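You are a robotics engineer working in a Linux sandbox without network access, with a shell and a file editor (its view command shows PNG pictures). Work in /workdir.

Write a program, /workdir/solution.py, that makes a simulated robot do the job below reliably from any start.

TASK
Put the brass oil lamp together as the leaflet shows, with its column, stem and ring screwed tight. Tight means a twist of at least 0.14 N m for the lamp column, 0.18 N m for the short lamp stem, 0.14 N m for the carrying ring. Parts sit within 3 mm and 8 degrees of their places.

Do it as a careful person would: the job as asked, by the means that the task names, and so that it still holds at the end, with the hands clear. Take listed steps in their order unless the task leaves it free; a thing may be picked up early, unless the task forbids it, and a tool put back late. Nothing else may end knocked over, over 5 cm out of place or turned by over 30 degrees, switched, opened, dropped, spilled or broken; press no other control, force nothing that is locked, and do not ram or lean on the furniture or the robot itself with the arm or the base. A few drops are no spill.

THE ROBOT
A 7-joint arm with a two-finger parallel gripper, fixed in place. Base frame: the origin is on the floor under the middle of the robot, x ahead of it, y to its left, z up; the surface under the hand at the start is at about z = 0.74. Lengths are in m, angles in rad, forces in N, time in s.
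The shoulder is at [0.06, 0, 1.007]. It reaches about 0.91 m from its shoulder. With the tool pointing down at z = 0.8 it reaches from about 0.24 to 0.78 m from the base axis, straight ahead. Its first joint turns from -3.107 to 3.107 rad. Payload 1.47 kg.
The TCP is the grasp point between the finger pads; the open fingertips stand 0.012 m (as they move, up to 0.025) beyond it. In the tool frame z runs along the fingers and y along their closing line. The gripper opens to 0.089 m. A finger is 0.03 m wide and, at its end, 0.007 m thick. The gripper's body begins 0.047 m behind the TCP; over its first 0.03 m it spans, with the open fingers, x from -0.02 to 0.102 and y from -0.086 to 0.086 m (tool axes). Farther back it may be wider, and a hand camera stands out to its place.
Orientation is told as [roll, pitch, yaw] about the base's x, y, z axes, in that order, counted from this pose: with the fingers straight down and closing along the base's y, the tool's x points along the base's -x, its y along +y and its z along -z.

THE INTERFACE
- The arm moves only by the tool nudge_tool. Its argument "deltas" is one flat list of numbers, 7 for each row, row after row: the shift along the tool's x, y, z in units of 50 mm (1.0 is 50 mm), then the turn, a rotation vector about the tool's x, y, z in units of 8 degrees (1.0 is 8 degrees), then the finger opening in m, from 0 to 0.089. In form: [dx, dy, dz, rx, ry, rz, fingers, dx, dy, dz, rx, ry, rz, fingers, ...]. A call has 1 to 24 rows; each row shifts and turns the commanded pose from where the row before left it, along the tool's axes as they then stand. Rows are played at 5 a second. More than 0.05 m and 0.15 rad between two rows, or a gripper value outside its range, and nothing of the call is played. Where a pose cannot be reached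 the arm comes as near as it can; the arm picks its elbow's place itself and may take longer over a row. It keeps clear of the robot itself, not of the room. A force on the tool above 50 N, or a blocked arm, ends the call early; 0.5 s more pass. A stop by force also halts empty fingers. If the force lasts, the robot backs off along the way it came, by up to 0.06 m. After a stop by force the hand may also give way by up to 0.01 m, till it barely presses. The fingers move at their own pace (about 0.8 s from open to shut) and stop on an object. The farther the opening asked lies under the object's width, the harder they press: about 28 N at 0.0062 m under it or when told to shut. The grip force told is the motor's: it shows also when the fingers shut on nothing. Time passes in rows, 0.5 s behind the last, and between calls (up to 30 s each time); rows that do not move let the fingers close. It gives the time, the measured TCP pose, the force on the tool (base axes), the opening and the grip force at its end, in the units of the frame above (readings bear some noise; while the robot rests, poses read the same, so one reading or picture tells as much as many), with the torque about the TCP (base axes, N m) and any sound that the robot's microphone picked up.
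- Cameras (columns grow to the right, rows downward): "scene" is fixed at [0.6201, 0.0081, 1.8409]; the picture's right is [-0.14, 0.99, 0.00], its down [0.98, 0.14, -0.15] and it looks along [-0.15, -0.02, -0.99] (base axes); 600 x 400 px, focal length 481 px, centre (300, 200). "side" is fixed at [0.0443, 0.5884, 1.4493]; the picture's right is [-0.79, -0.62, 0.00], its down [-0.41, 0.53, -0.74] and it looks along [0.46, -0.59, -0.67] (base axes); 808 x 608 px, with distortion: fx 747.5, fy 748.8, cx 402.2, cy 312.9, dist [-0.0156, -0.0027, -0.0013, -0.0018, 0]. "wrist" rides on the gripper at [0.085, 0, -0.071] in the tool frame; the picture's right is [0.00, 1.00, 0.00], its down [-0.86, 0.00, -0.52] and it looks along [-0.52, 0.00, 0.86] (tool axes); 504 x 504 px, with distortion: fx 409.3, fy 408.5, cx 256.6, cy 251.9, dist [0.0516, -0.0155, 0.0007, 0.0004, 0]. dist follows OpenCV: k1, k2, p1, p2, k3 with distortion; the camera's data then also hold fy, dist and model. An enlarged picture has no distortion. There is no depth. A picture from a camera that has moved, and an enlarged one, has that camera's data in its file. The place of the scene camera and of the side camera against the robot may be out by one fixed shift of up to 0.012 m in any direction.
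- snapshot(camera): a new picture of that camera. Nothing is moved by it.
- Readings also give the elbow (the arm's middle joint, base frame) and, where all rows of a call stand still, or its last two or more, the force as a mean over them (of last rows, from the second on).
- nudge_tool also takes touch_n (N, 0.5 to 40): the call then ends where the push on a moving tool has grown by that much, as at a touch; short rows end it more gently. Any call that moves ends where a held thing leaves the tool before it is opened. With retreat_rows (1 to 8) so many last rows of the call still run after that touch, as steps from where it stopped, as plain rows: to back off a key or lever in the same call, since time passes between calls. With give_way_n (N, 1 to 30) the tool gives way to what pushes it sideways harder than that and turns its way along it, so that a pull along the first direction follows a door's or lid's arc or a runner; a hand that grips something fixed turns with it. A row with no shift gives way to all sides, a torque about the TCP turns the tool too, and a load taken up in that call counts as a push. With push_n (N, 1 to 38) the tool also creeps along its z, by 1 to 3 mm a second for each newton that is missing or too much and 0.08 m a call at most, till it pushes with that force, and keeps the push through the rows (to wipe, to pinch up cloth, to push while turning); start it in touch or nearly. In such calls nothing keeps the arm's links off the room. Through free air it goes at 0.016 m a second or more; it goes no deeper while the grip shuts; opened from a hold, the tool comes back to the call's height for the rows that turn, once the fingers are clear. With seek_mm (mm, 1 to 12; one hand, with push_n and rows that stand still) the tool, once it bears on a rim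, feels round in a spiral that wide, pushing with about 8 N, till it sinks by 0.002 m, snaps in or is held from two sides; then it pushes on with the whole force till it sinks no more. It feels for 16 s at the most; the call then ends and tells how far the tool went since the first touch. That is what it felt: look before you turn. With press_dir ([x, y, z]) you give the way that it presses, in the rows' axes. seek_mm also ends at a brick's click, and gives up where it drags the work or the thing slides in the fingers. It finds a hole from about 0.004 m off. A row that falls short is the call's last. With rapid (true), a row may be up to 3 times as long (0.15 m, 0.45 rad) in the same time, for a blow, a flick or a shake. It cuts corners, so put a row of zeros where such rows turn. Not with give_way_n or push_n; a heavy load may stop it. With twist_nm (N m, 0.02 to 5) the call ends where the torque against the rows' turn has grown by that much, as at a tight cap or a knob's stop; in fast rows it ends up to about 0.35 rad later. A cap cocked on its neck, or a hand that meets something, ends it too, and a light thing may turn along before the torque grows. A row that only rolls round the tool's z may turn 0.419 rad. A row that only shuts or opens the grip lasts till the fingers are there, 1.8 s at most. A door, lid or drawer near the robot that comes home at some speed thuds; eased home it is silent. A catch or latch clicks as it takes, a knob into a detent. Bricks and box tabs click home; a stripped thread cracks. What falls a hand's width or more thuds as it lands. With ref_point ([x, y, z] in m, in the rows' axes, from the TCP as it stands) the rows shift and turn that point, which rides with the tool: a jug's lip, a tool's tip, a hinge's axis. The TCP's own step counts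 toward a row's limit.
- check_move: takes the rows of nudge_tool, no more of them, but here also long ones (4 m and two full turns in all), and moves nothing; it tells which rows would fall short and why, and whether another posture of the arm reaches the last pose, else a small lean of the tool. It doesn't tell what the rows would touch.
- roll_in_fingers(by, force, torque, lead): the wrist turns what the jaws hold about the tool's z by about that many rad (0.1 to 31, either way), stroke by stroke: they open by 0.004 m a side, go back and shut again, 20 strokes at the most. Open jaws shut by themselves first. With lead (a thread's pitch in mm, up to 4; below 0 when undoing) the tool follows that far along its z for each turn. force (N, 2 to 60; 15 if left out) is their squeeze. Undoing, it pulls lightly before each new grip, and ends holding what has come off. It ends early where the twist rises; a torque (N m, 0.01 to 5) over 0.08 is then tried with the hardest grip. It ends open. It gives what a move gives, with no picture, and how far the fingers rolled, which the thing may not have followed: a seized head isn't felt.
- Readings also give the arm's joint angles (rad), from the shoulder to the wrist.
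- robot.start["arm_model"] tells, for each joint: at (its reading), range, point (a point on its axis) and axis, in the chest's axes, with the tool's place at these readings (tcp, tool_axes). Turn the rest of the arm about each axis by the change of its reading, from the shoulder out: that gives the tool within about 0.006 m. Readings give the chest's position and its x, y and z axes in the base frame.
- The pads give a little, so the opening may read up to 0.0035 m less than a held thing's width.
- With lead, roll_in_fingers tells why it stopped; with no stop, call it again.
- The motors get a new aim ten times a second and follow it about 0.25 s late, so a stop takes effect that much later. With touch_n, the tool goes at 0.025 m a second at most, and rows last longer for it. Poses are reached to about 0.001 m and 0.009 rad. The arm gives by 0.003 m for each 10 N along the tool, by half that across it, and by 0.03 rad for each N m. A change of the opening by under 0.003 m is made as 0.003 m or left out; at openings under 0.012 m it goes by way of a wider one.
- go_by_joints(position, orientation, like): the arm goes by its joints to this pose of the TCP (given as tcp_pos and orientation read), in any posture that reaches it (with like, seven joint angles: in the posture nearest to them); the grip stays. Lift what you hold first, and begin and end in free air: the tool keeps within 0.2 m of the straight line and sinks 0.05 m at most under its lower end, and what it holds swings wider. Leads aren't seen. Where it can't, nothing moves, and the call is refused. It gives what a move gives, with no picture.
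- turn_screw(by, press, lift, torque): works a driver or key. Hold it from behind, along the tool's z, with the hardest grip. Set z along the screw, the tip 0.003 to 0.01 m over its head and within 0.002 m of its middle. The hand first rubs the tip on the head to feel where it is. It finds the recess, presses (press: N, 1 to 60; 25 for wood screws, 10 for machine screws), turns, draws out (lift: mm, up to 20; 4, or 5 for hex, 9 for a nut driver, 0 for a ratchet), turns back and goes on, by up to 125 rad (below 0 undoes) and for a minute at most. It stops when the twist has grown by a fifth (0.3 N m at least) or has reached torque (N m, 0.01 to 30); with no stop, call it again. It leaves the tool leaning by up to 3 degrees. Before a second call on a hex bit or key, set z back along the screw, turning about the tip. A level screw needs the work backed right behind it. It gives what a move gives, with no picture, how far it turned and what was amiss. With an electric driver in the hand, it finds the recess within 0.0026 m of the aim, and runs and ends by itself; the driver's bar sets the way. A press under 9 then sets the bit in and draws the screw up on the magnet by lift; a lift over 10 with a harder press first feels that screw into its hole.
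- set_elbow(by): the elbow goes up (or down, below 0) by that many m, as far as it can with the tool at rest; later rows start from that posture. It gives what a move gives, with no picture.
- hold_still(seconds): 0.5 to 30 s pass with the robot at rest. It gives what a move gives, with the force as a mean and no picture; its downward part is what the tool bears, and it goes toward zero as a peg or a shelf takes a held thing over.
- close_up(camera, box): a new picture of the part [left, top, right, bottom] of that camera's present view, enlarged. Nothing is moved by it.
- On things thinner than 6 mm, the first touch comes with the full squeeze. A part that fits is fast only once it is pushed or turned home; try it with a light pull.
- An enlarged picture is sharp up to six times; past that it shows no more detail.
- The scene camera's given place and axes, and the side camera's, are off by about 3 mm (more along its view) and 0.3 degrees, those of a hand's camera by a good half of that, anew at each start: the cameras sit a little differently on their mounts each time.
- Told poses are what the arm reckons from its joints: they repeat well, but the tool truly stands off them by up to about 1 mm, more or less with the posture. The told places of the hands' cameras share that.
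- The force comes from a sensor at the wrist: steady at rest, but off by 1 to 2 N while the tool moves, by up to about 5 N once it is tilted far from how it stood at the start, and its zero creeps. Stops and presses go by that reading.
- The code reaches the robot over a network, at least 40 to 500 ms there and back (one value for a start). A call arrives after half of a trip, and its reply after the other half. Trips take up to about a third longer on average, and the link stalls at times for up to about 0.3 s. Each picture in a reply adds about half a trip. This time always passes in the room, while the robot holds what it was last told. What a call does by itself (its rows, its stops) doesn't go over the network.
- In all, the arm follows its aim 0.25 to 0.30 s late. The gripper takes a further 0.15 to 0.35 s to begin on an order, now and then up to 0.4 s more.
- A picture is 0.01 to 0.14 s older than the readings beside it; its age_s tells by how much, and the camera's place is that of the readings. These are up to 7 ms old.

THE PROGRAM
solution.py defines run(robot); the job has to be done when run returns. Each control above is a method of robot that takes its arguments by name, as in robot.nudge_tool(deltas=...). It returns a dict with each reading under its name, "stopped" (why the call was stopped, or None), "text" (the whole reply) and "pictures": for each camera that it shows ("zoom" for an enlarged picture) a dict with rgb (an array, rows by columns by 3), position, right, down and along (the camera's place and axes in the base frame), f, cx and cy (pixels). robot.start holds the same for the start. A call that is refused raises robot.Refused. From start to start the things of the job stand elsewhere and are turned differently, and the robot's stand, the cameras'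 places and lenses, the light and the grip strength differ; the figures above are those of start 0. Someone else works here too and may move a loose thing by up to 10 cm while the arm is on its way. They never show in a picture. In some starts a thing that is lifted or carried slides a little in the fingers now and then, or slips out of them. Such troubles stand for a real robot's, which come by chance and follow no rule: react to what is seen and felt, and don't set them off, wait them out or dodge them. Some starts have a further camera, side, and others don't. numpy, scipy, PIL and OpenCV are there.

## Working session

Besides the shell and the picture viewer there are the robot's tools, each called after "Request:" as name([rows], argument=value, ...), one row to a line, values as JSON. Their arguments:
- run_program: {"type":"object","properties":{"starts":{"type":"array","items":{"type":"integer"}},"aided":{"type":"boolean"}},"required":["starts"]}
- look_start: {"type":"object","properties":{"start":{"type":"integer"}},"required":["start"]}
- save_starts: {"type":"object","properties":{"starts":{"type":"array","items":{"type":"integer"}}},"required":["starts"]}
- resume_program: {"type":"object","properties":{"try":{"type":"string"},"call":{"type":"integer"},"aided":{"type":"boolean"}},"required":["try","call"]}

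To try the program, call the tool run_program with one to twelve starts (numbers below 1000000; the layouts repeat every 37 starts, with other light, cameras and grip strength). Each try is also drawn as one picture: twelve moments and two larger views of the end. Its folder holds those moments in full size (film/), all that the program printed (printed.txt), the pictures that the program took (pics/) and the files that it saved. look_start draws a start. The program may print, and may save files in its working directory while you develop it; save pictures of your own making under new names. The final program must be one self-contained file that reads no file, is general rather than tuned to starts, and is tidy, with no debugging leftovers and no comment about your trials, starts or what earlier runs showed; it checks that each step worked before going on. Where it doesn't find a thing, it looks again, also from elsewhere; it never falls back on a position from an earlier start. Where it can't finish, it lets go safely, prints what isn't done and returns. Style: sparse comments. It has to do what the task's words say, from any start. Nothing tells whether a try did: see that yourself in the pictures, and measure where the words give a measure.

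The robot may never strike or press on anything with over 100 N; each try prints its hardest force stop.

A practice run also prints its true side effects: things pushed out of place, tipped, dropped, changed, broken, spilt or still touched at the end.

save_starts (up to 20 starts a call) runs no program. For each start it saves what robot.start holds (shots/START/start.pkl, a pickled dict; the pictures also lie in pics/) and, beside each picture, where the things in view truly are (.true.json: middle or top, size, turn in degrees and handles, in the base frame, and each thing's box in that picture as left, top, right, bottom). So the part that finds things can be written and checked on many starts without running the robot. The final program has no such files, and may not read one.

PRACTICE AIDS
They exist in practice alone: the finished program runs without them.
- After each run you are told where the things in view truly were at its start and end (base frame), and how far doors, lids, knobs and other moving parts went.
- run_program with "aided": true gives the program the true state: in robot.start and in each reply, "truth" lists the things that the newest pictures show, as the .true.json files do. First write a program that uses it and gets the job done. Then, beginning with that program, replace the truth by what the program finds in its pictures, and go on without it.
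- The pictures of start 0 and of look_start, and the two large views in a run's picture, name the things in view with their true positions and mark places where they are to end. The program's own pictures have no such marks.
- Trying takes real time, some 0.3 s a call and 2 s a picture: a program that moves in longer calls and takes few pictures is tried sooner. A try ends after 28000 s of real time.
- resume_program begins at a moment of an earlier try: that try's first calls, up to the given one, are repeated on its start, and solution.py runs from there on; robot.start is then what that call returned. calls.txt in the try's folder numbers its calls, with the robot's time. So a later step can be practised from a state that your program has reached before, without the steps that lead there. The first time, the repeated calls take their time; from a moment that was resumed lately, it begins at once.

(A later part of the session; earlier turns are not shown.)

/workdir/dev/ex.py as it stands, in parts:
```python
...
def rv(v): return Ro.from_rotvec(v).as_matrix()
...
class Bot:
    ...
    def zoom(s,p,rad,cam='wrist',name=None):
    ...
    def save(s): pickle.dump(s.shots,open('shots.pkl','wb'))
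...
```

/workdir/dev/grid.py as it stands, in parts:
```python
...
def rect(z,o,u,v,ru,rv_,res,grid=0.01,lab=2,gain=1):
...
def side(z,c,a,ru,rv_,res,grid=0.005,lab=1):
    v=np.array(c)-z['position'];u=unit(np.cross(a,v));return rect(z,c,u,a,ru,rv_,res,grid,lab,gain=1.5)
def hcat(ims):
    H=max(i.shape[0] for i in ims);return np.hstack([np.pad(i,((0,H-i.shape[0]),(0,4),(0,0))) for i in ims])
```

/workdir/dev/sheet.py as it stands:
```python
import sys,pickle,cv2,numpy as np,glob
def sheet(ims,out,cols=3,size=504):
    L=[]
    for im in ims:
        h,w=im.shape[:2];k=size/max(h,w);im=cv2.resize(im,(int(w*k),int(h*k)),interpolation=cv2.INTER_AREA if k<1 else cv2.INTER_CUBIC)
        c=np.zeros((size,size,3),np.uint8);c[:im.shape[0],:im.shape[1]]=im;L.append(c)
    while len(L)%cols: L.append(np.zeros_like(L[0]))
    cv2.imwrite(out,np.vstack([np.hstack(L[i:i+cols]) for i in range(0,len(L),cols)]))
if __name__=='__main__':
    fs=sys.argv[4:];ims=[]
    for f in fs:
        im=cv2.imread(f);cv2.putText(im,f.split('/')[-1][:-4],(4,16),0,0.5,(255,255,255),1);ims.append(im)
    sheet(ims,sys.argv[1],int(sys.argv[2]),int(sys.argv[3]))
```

Request:
resume_program(try="runs/008_start0", call=15, aided=true)

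```text
start 0: the program ran to its end; ended at 35 s after 8 calls; force stops 0; side effects: lamp column is still touched; picture: runs/014_start0/film.png
truly, at the start (base frame, m): lamp foot middle [0.471, -0.073, 0.762], turned -82.0 degrees; four-beaked oil font middle [0.404, 0.13, 0.758], turned 153.0 degrees; wick holder middle [0.425, 0.27, 0.758], turned -57.0 degrees; wick holder middle [0.636, -0.009, 0.758], turned 161.0 degrees; wick holder middle [0.62, 0.044, 0.758], turned 42.0 degrees; wick holder middle [0.595, -0.015, 0.758], turned -99.0 degrees; font lid middle [0.452, 0.348, 0.75], turned -162.0 degrees; lamp shade middle [0.455, -0.234, 0.793], turned -62.0 degrees; lamp shade middle [0.497, -0.313, 0.793], turned -62.0 degrees; lamp column middle [0.629, -0.176, 0.755], turned 49.0 degrees; short lamp stem middle [0.588, -0.454, 0.754], turned -133.0 degrees; carrying ring middle [0.342, -0.364, 0.748], turned 68.0 degrees; wick block middle [0.59, 0.23, 0.749], turned -90.0 degrees; leaflet middle [0.849, 0.042, 0.873], turned -91.0 degrees; shade block middle [0.476, -0.273, 0.751], turned -62.0 degrees; peg board middle [0.621, -0.302, 0.751], turned -82.0 degrees
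truly, at the end (base frame, m): lamp foot middle [0.471, -0.072, 0.762], turned -82.0 degrees; four-beaked oil font middle [0.404, 0.13, 0.758], turned 153.0 degrees; wick holder middle [0.425, 0.27, 0.758], turned -57.0 degrees; wick holder middle [0.636, -0.009, 0.758], turned 161.0 degrees; wick holder middle [0.62, 0.044, 0.758], turned 42.0 degrees; wick holder middle [0.595, -0.015, 0.758], turned -99.0 degrees; font lid middle [0.452, 0.348, 0.75], turned -162.0 degrees; lamp shade middle [0.455, -0.234, 0.793], turned -62.0 degrees; lamp shade middle [0.497, -0.313, 0.793], turned -62.0 degrees; lamp column middle [0.471, -0.072, 0.843], turned -35.0 degrees; short lamp stem middle [0.588, -0.454, 0.754], turned -133.0 degrees; carrying ring middle [0.342, -0.364, 0.748], turned 68.0 degrees; shade block middle [0.476, -0.273, 0.751], turned -62.0 degrees; peg board middle [0.622, -0.306, 0.751], turned -82.0 degrees; wick block middle [0.59, 0.23, 0.749], turned -90.0 degrees; leaflet middle [0.849, 0.042, 0.873], turned -91.0 degrees
 t 26.8 [0.4855, -0.0759, 0.8258] [0.0, -1.049, 2.793] F [-0.1, -0.5, -3.3] None M [0.02, -0.01, -0.05] w 0.0337 27.9 stopped in row 7: the force on the tool changed by as much as was asked; the commanded pose now lies on the row's line, as far along as the tool got {'stopped in row 7': "the force on the tool changed by as much as was asked; the commanded pose now lies on the row's line, as far along as the tool got"}
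 t 32.5 [0.4826, -0.0771, 0.8176] [0.0, -1.051, 2.792] F [0.9, -0.5, -3.5] [-0.45, -0.2, 3.86] M [0.02, 0.01, -0.05] w 0.0337 27.4 stopped in row 2: it sank and bears again, or is held from two sides; the commanded pose is now the measured one {'the tool went since the first touch': [-0.0029, -0.0011, -0.0082], 'stopped in row 2': 'it sank and bears again, or is held from two sides; the commanded pose is now the measured one'}
time_s: 32.5
tcp_pos: [0.4826, -0.0771, 0.8176]
orientation: [0.0, -1.051, 2.792]
ft_force: [0.9, -0.5, -3.5]
mean force: [-0.45, -0.2, 3.86]
wrist_torque: [0.02, 0.01, -0.05]
grip_width: 0.0337
grip_force: 27.4
joint angles: [-0.368, 0.995, 0.208, 1.155, -0.005, 2.042, 0.195]
elbow: [0.3188, -0.0891, 1.123]
joints allow a turn about the tool's z of: [3.491, -3.84]
the tool went since the first touch: [-0.0029, -0.0011, -0.0082]
chest position: [0.0002, -0.0001, 1.0069]
chest axes: [[1.0, 0.0, -0.0001], [0.0, 1.0, 0.0], [0.0001, 0.0, 1.0]]
stopped in row 2: it sank and bears again, or is held from two sides; the commanded pose is now the measured one 5.623188734054565
    [('foot', [0.471, -0.072, 0.762], -82.0, 0), ('column', [0.471, -0.072, 0.839], -35.0, 0)]
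 t 34.7 [0.4832, -0.0771, 0.8214] [0.0, -1.049, 2.793] F [-0.1, -0.3, -3.2] [-0.16, -0.34, -3.32] M [-0.01, -0.02, -0.02] w 0.0337 27.9 None {}
    [('foot', [0.471, -0.072, 0.762], -82.0, 0), ('column', [0.471, -0.072, 0.843], -35.0, 0)]
```

```bash
cd /workdir; python3 - <<'E'
import pickle,numpy as np,cv2
ims=[]
for s in range(20):
    d=pickle.load(open(f'/workdir/shots/{s}/start.pkl','rb'))
    im=d['pictures']['wrist']['rgb'][:,:,::-1]
    c=np.hstack([im[305:365,35:105],im[305:365,405:475]])
    c=cv2.resize((255*(c/255.)**0.6).astype(np.uint8),None,fx=3,fy=3,interpolation=cv2.INTER_NEAREST)
    c[54,:]=(0,0,255);c[:,90]=(0,0,255);c[:,330]=(0,0,255)
    cv2.putText(c,str(s),(4,16),0,0.6,(255,255,0),1)
    ims.append(c)
cv2.imwrite('/workdir/view/a.png',np.vstack([np.hstack(ims[i*4:i*4+4]) for i in range(5)]))
E
```

```text
(no output)
```

View /workdir/view/a.png

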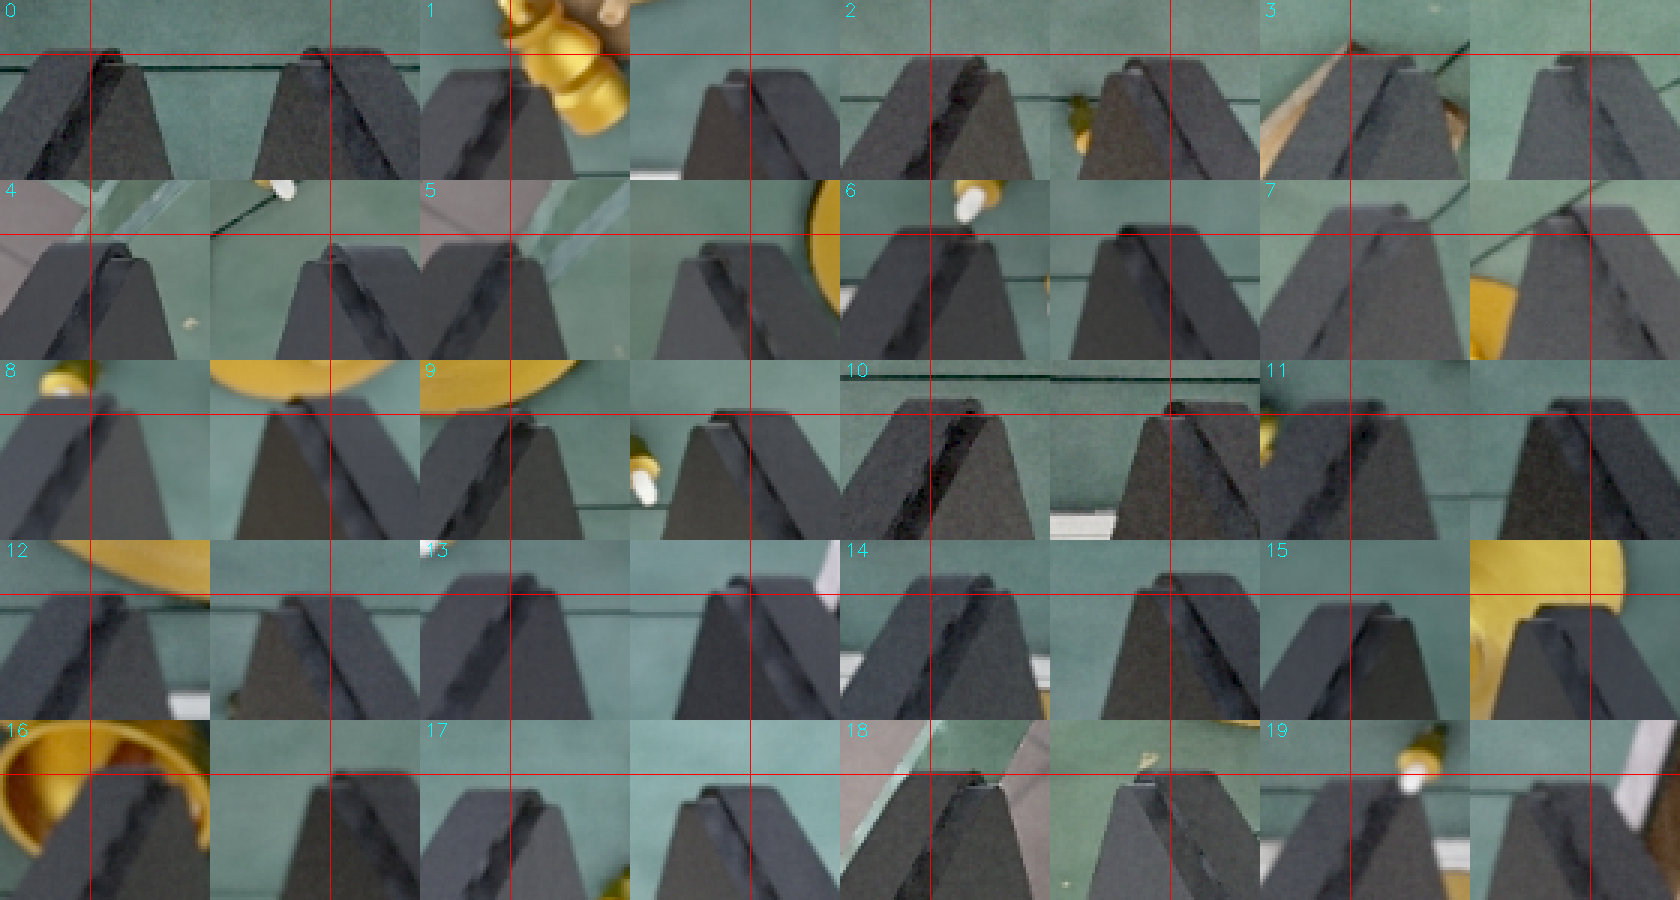

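```bash
cd /workdir; cat > solution.py <<'E'
import sys; sys.path.insert(0,'/workdir/dev')
from ex import *
def run(robot):
    b=Bot(robot)
    tr=robot.start['truth']
    def get(n): return [t for t in tr if t['name']==n]
    print(get('lamp shade'),get('leaflet'),get('lamp foot'))
    for s in get('lamp shade'): b.zoom(s['centre'],0.055,'side','shade')
    b.zoom(get('lamp foot')[0]['centre'],0.08,'side','foot')
    for box in([440,50,808,330],[440,160,640,300],[560,190,760,330],[600,110,808,260]):
        z=robot.close_up(camera='side',box=box)['pictures']['zoom'];z['name']='leaf';b.shots.append(z)
    b.save()
E
```

```text
(no output)
```

Request:
run_program(starts=[4], aided=true)

```text
start 4: the program ran to its end; ended at 3 s after 7 calls; force stops 0; side effects: none; picture: runs/015_start4/film.png
truly, at the start (base frame, m): lamp foot middle [0.614, 0.256, 0.762], turned -32.0 degrees; four-beaked oil font middle [0.246, 0.464, 0.758], turned -112.0 degrees; wick holder middle [0.433, 0.346, 0.758], turned -28.0 degrees; wick holder middle [0.531, 0.339, 0.758], turned -17.0 degrees; wick holder middle [0.574, 0.493, 0.758], turned -119.0 degrees; wick holder middle [0.494, 0.406, 0.758], turned 36.0 degrees; font lid middle [0.37, 0.256, 0.75], turned 68.0 degrees; lamp shade middle [0.604, 0.059, 0.793], turned -40.0 degrees; lamp shade middle [0.673, 0.002, 0.793], turned -40.0 degrees; lamp column middle [0.787, 0.135, 0.767], turned 29.0 degrees; short lamp stem middle [0.769, 0.052, 0.754], turned 12.0 degrees; carrying ring middle [0.857, 0.235, 0.748], turned -177.0 degrees
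truly, at the end (base frame, m): lamp foot middle [0.614, 0.256, 0.762], turned -32.0 degrees; four-beaked oil font middle [0.246, 0.464, 0.758], turned -112.0 degrees; wick holder middle [0.433, 0.346, 0.758], turned -28.0 degrees; wick holder middle [0.531, 0.339, 0.758], turned -17.0 degrees; wick holder middle [0.574, 0.493, 0.758], turned -119.0 degrees; wick holder middle [0.494, 0.406, 0.758], turned 36.0 degrees; font lid middle [0.37, 0.256, 0.75], turned 68.0 degrees; lamp shade middle [0.604, 0.059, 0.793], turned -40.0 degrees; lamp shade middle [0.673, 0.002, 0.793], turned -40.0 degrees; lamp column middle [0.787, 0.135, 0.767], turned 29.0 degrees; short lamp stem middle [0.769, 0.052, 0.754], turned 12.0 degrees; carrying ring middle [0.857, 0.235, 0.748], turned -177.0 degrees
[{'name': 'lamp shade', 'centre': [0.604, 0.059, 0.793], 'size': [0.056, 0.005, 0.095], 'yaw': -40.0, 'tilt': 0, 'foot_top_z': [0.746, 0.841]}, {'name': 'lamp shade', 'centre': [0.673, 0.002, 0.793], 'size': [0.056, 0.005, 0.095], 'yaw': -40.0, 'tilt': 0, 'foot_top_z': [0.746, 0.841]}] [] [{'name': 'lamp foot', 'centre': [0.614, 0.256, 0.762], 'size': [0.148, 0.148, 0.044], 'yaw': -32.0, 'tilt': 0, 'foot_top_z': [0.74, 0.784]}]
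```

```bash
cd /workdir; python3 - <<'E'
import sys;sys.path.insert(0,'/workdir/dev')
from grid import *
S=pickle.load(open('/workdir/runs/015_start4/shots.pkl','rb'))
z=S[0];u=rv(Z*np.radians(-40))@[1,0,0]
a=rect(z,[0.604,0.059,0.746],u,-Z,(-0.04,0.04),(-0.105,0.005),0.00012,0.005,1,gain=1.5)
z=S[2];b=side(z,np.array([0.614,0.256,0.74]),-Z,(-0.08,0.08),(-0.08,0.03),0.00016)
cv2.imwrite('/workdir/view/a.png',hcat([a,b]))
sheet([z['rgb'][:,:,::-1] for z in S[3:]],'/workdir/view/b.png',2,700)
E
```

```text
(no output)
```

View /workdir/view/a.png

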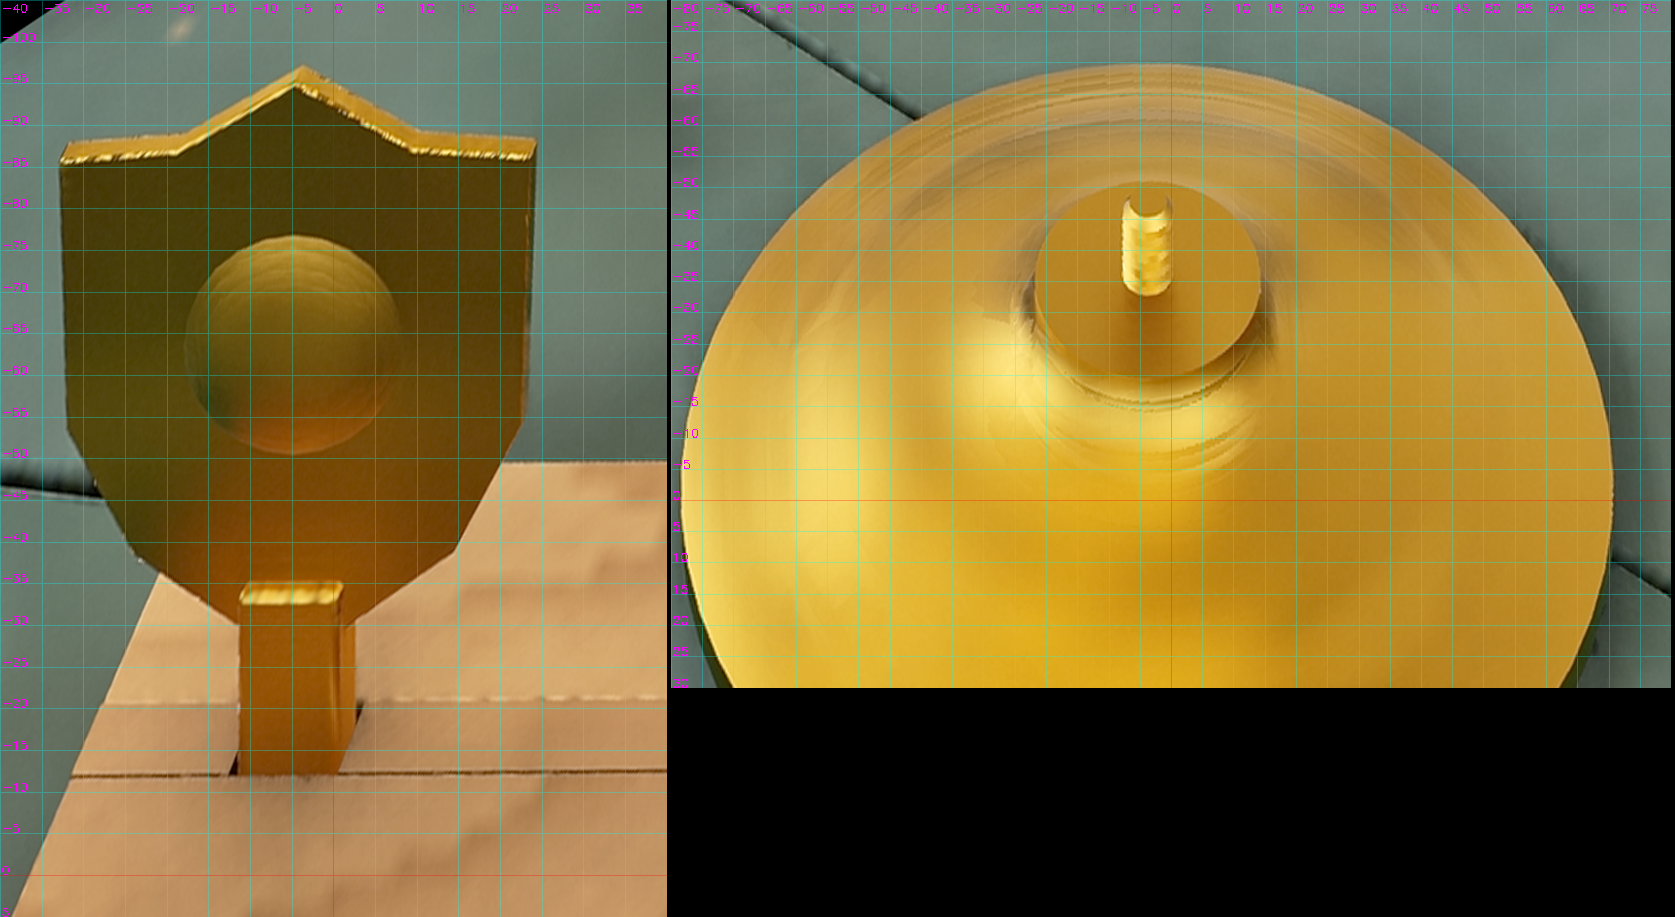

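View /workdir/view/b.png

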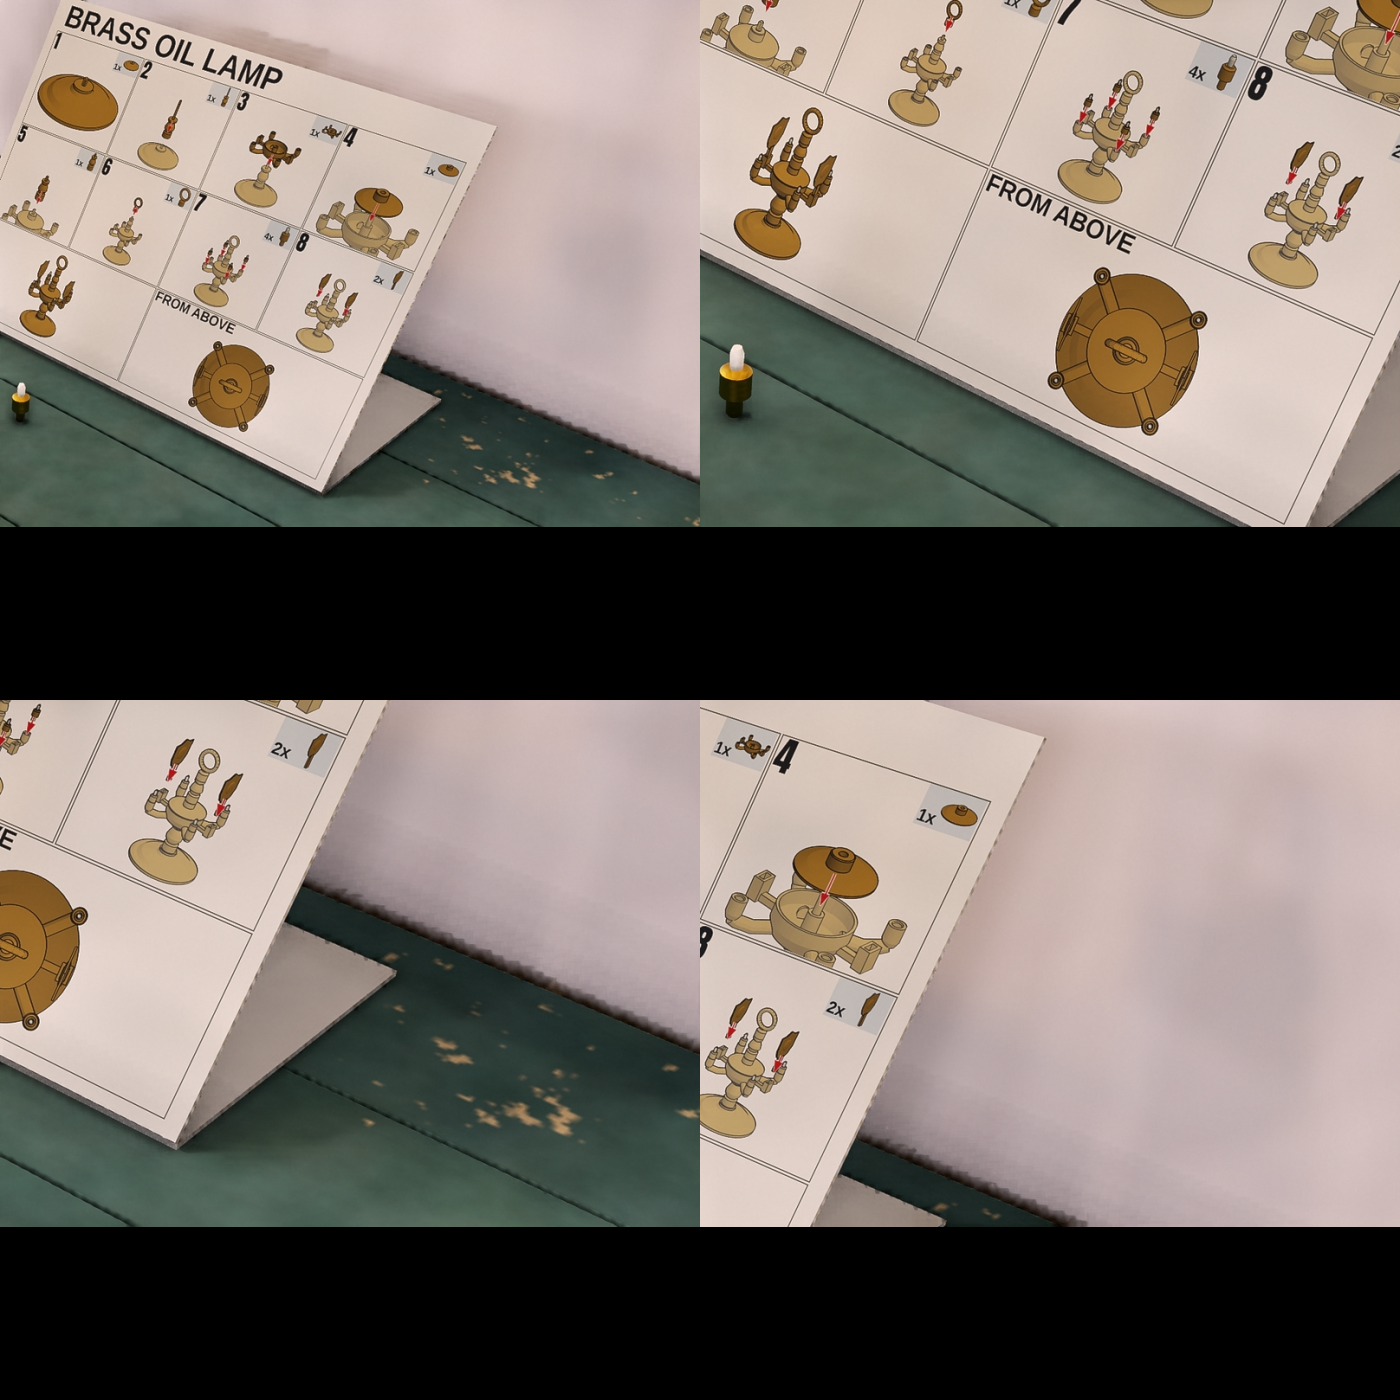

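```bash
cd /workdir; python3 - <<'E'
import sys;sys.path.insert(0,'/workdir/dev')
from grid import *
ims=[]
for s in range(20):
    z=pickle.load(open(f'/workdir/shots/{s}/start.pkl','rb'))['pictures']['scene']
    im=rect(z,[0,0,0.74],np.array([0,-1.,0]),np.array([-1.,0,0]),(-1,1),(-1.2,0.4),0.0045,0.1,2,gain=1.2)
    cv2.putText(im,str(s),(30,40),0,0.9,(0,255,255),2);ims.append(im)
cv2.imwrite('/workdir/view/a.png',np.vstack([np.hstack(ims[i*4:i*4+4]) for i in range(5)]))
E
```

```text
(no output)
```

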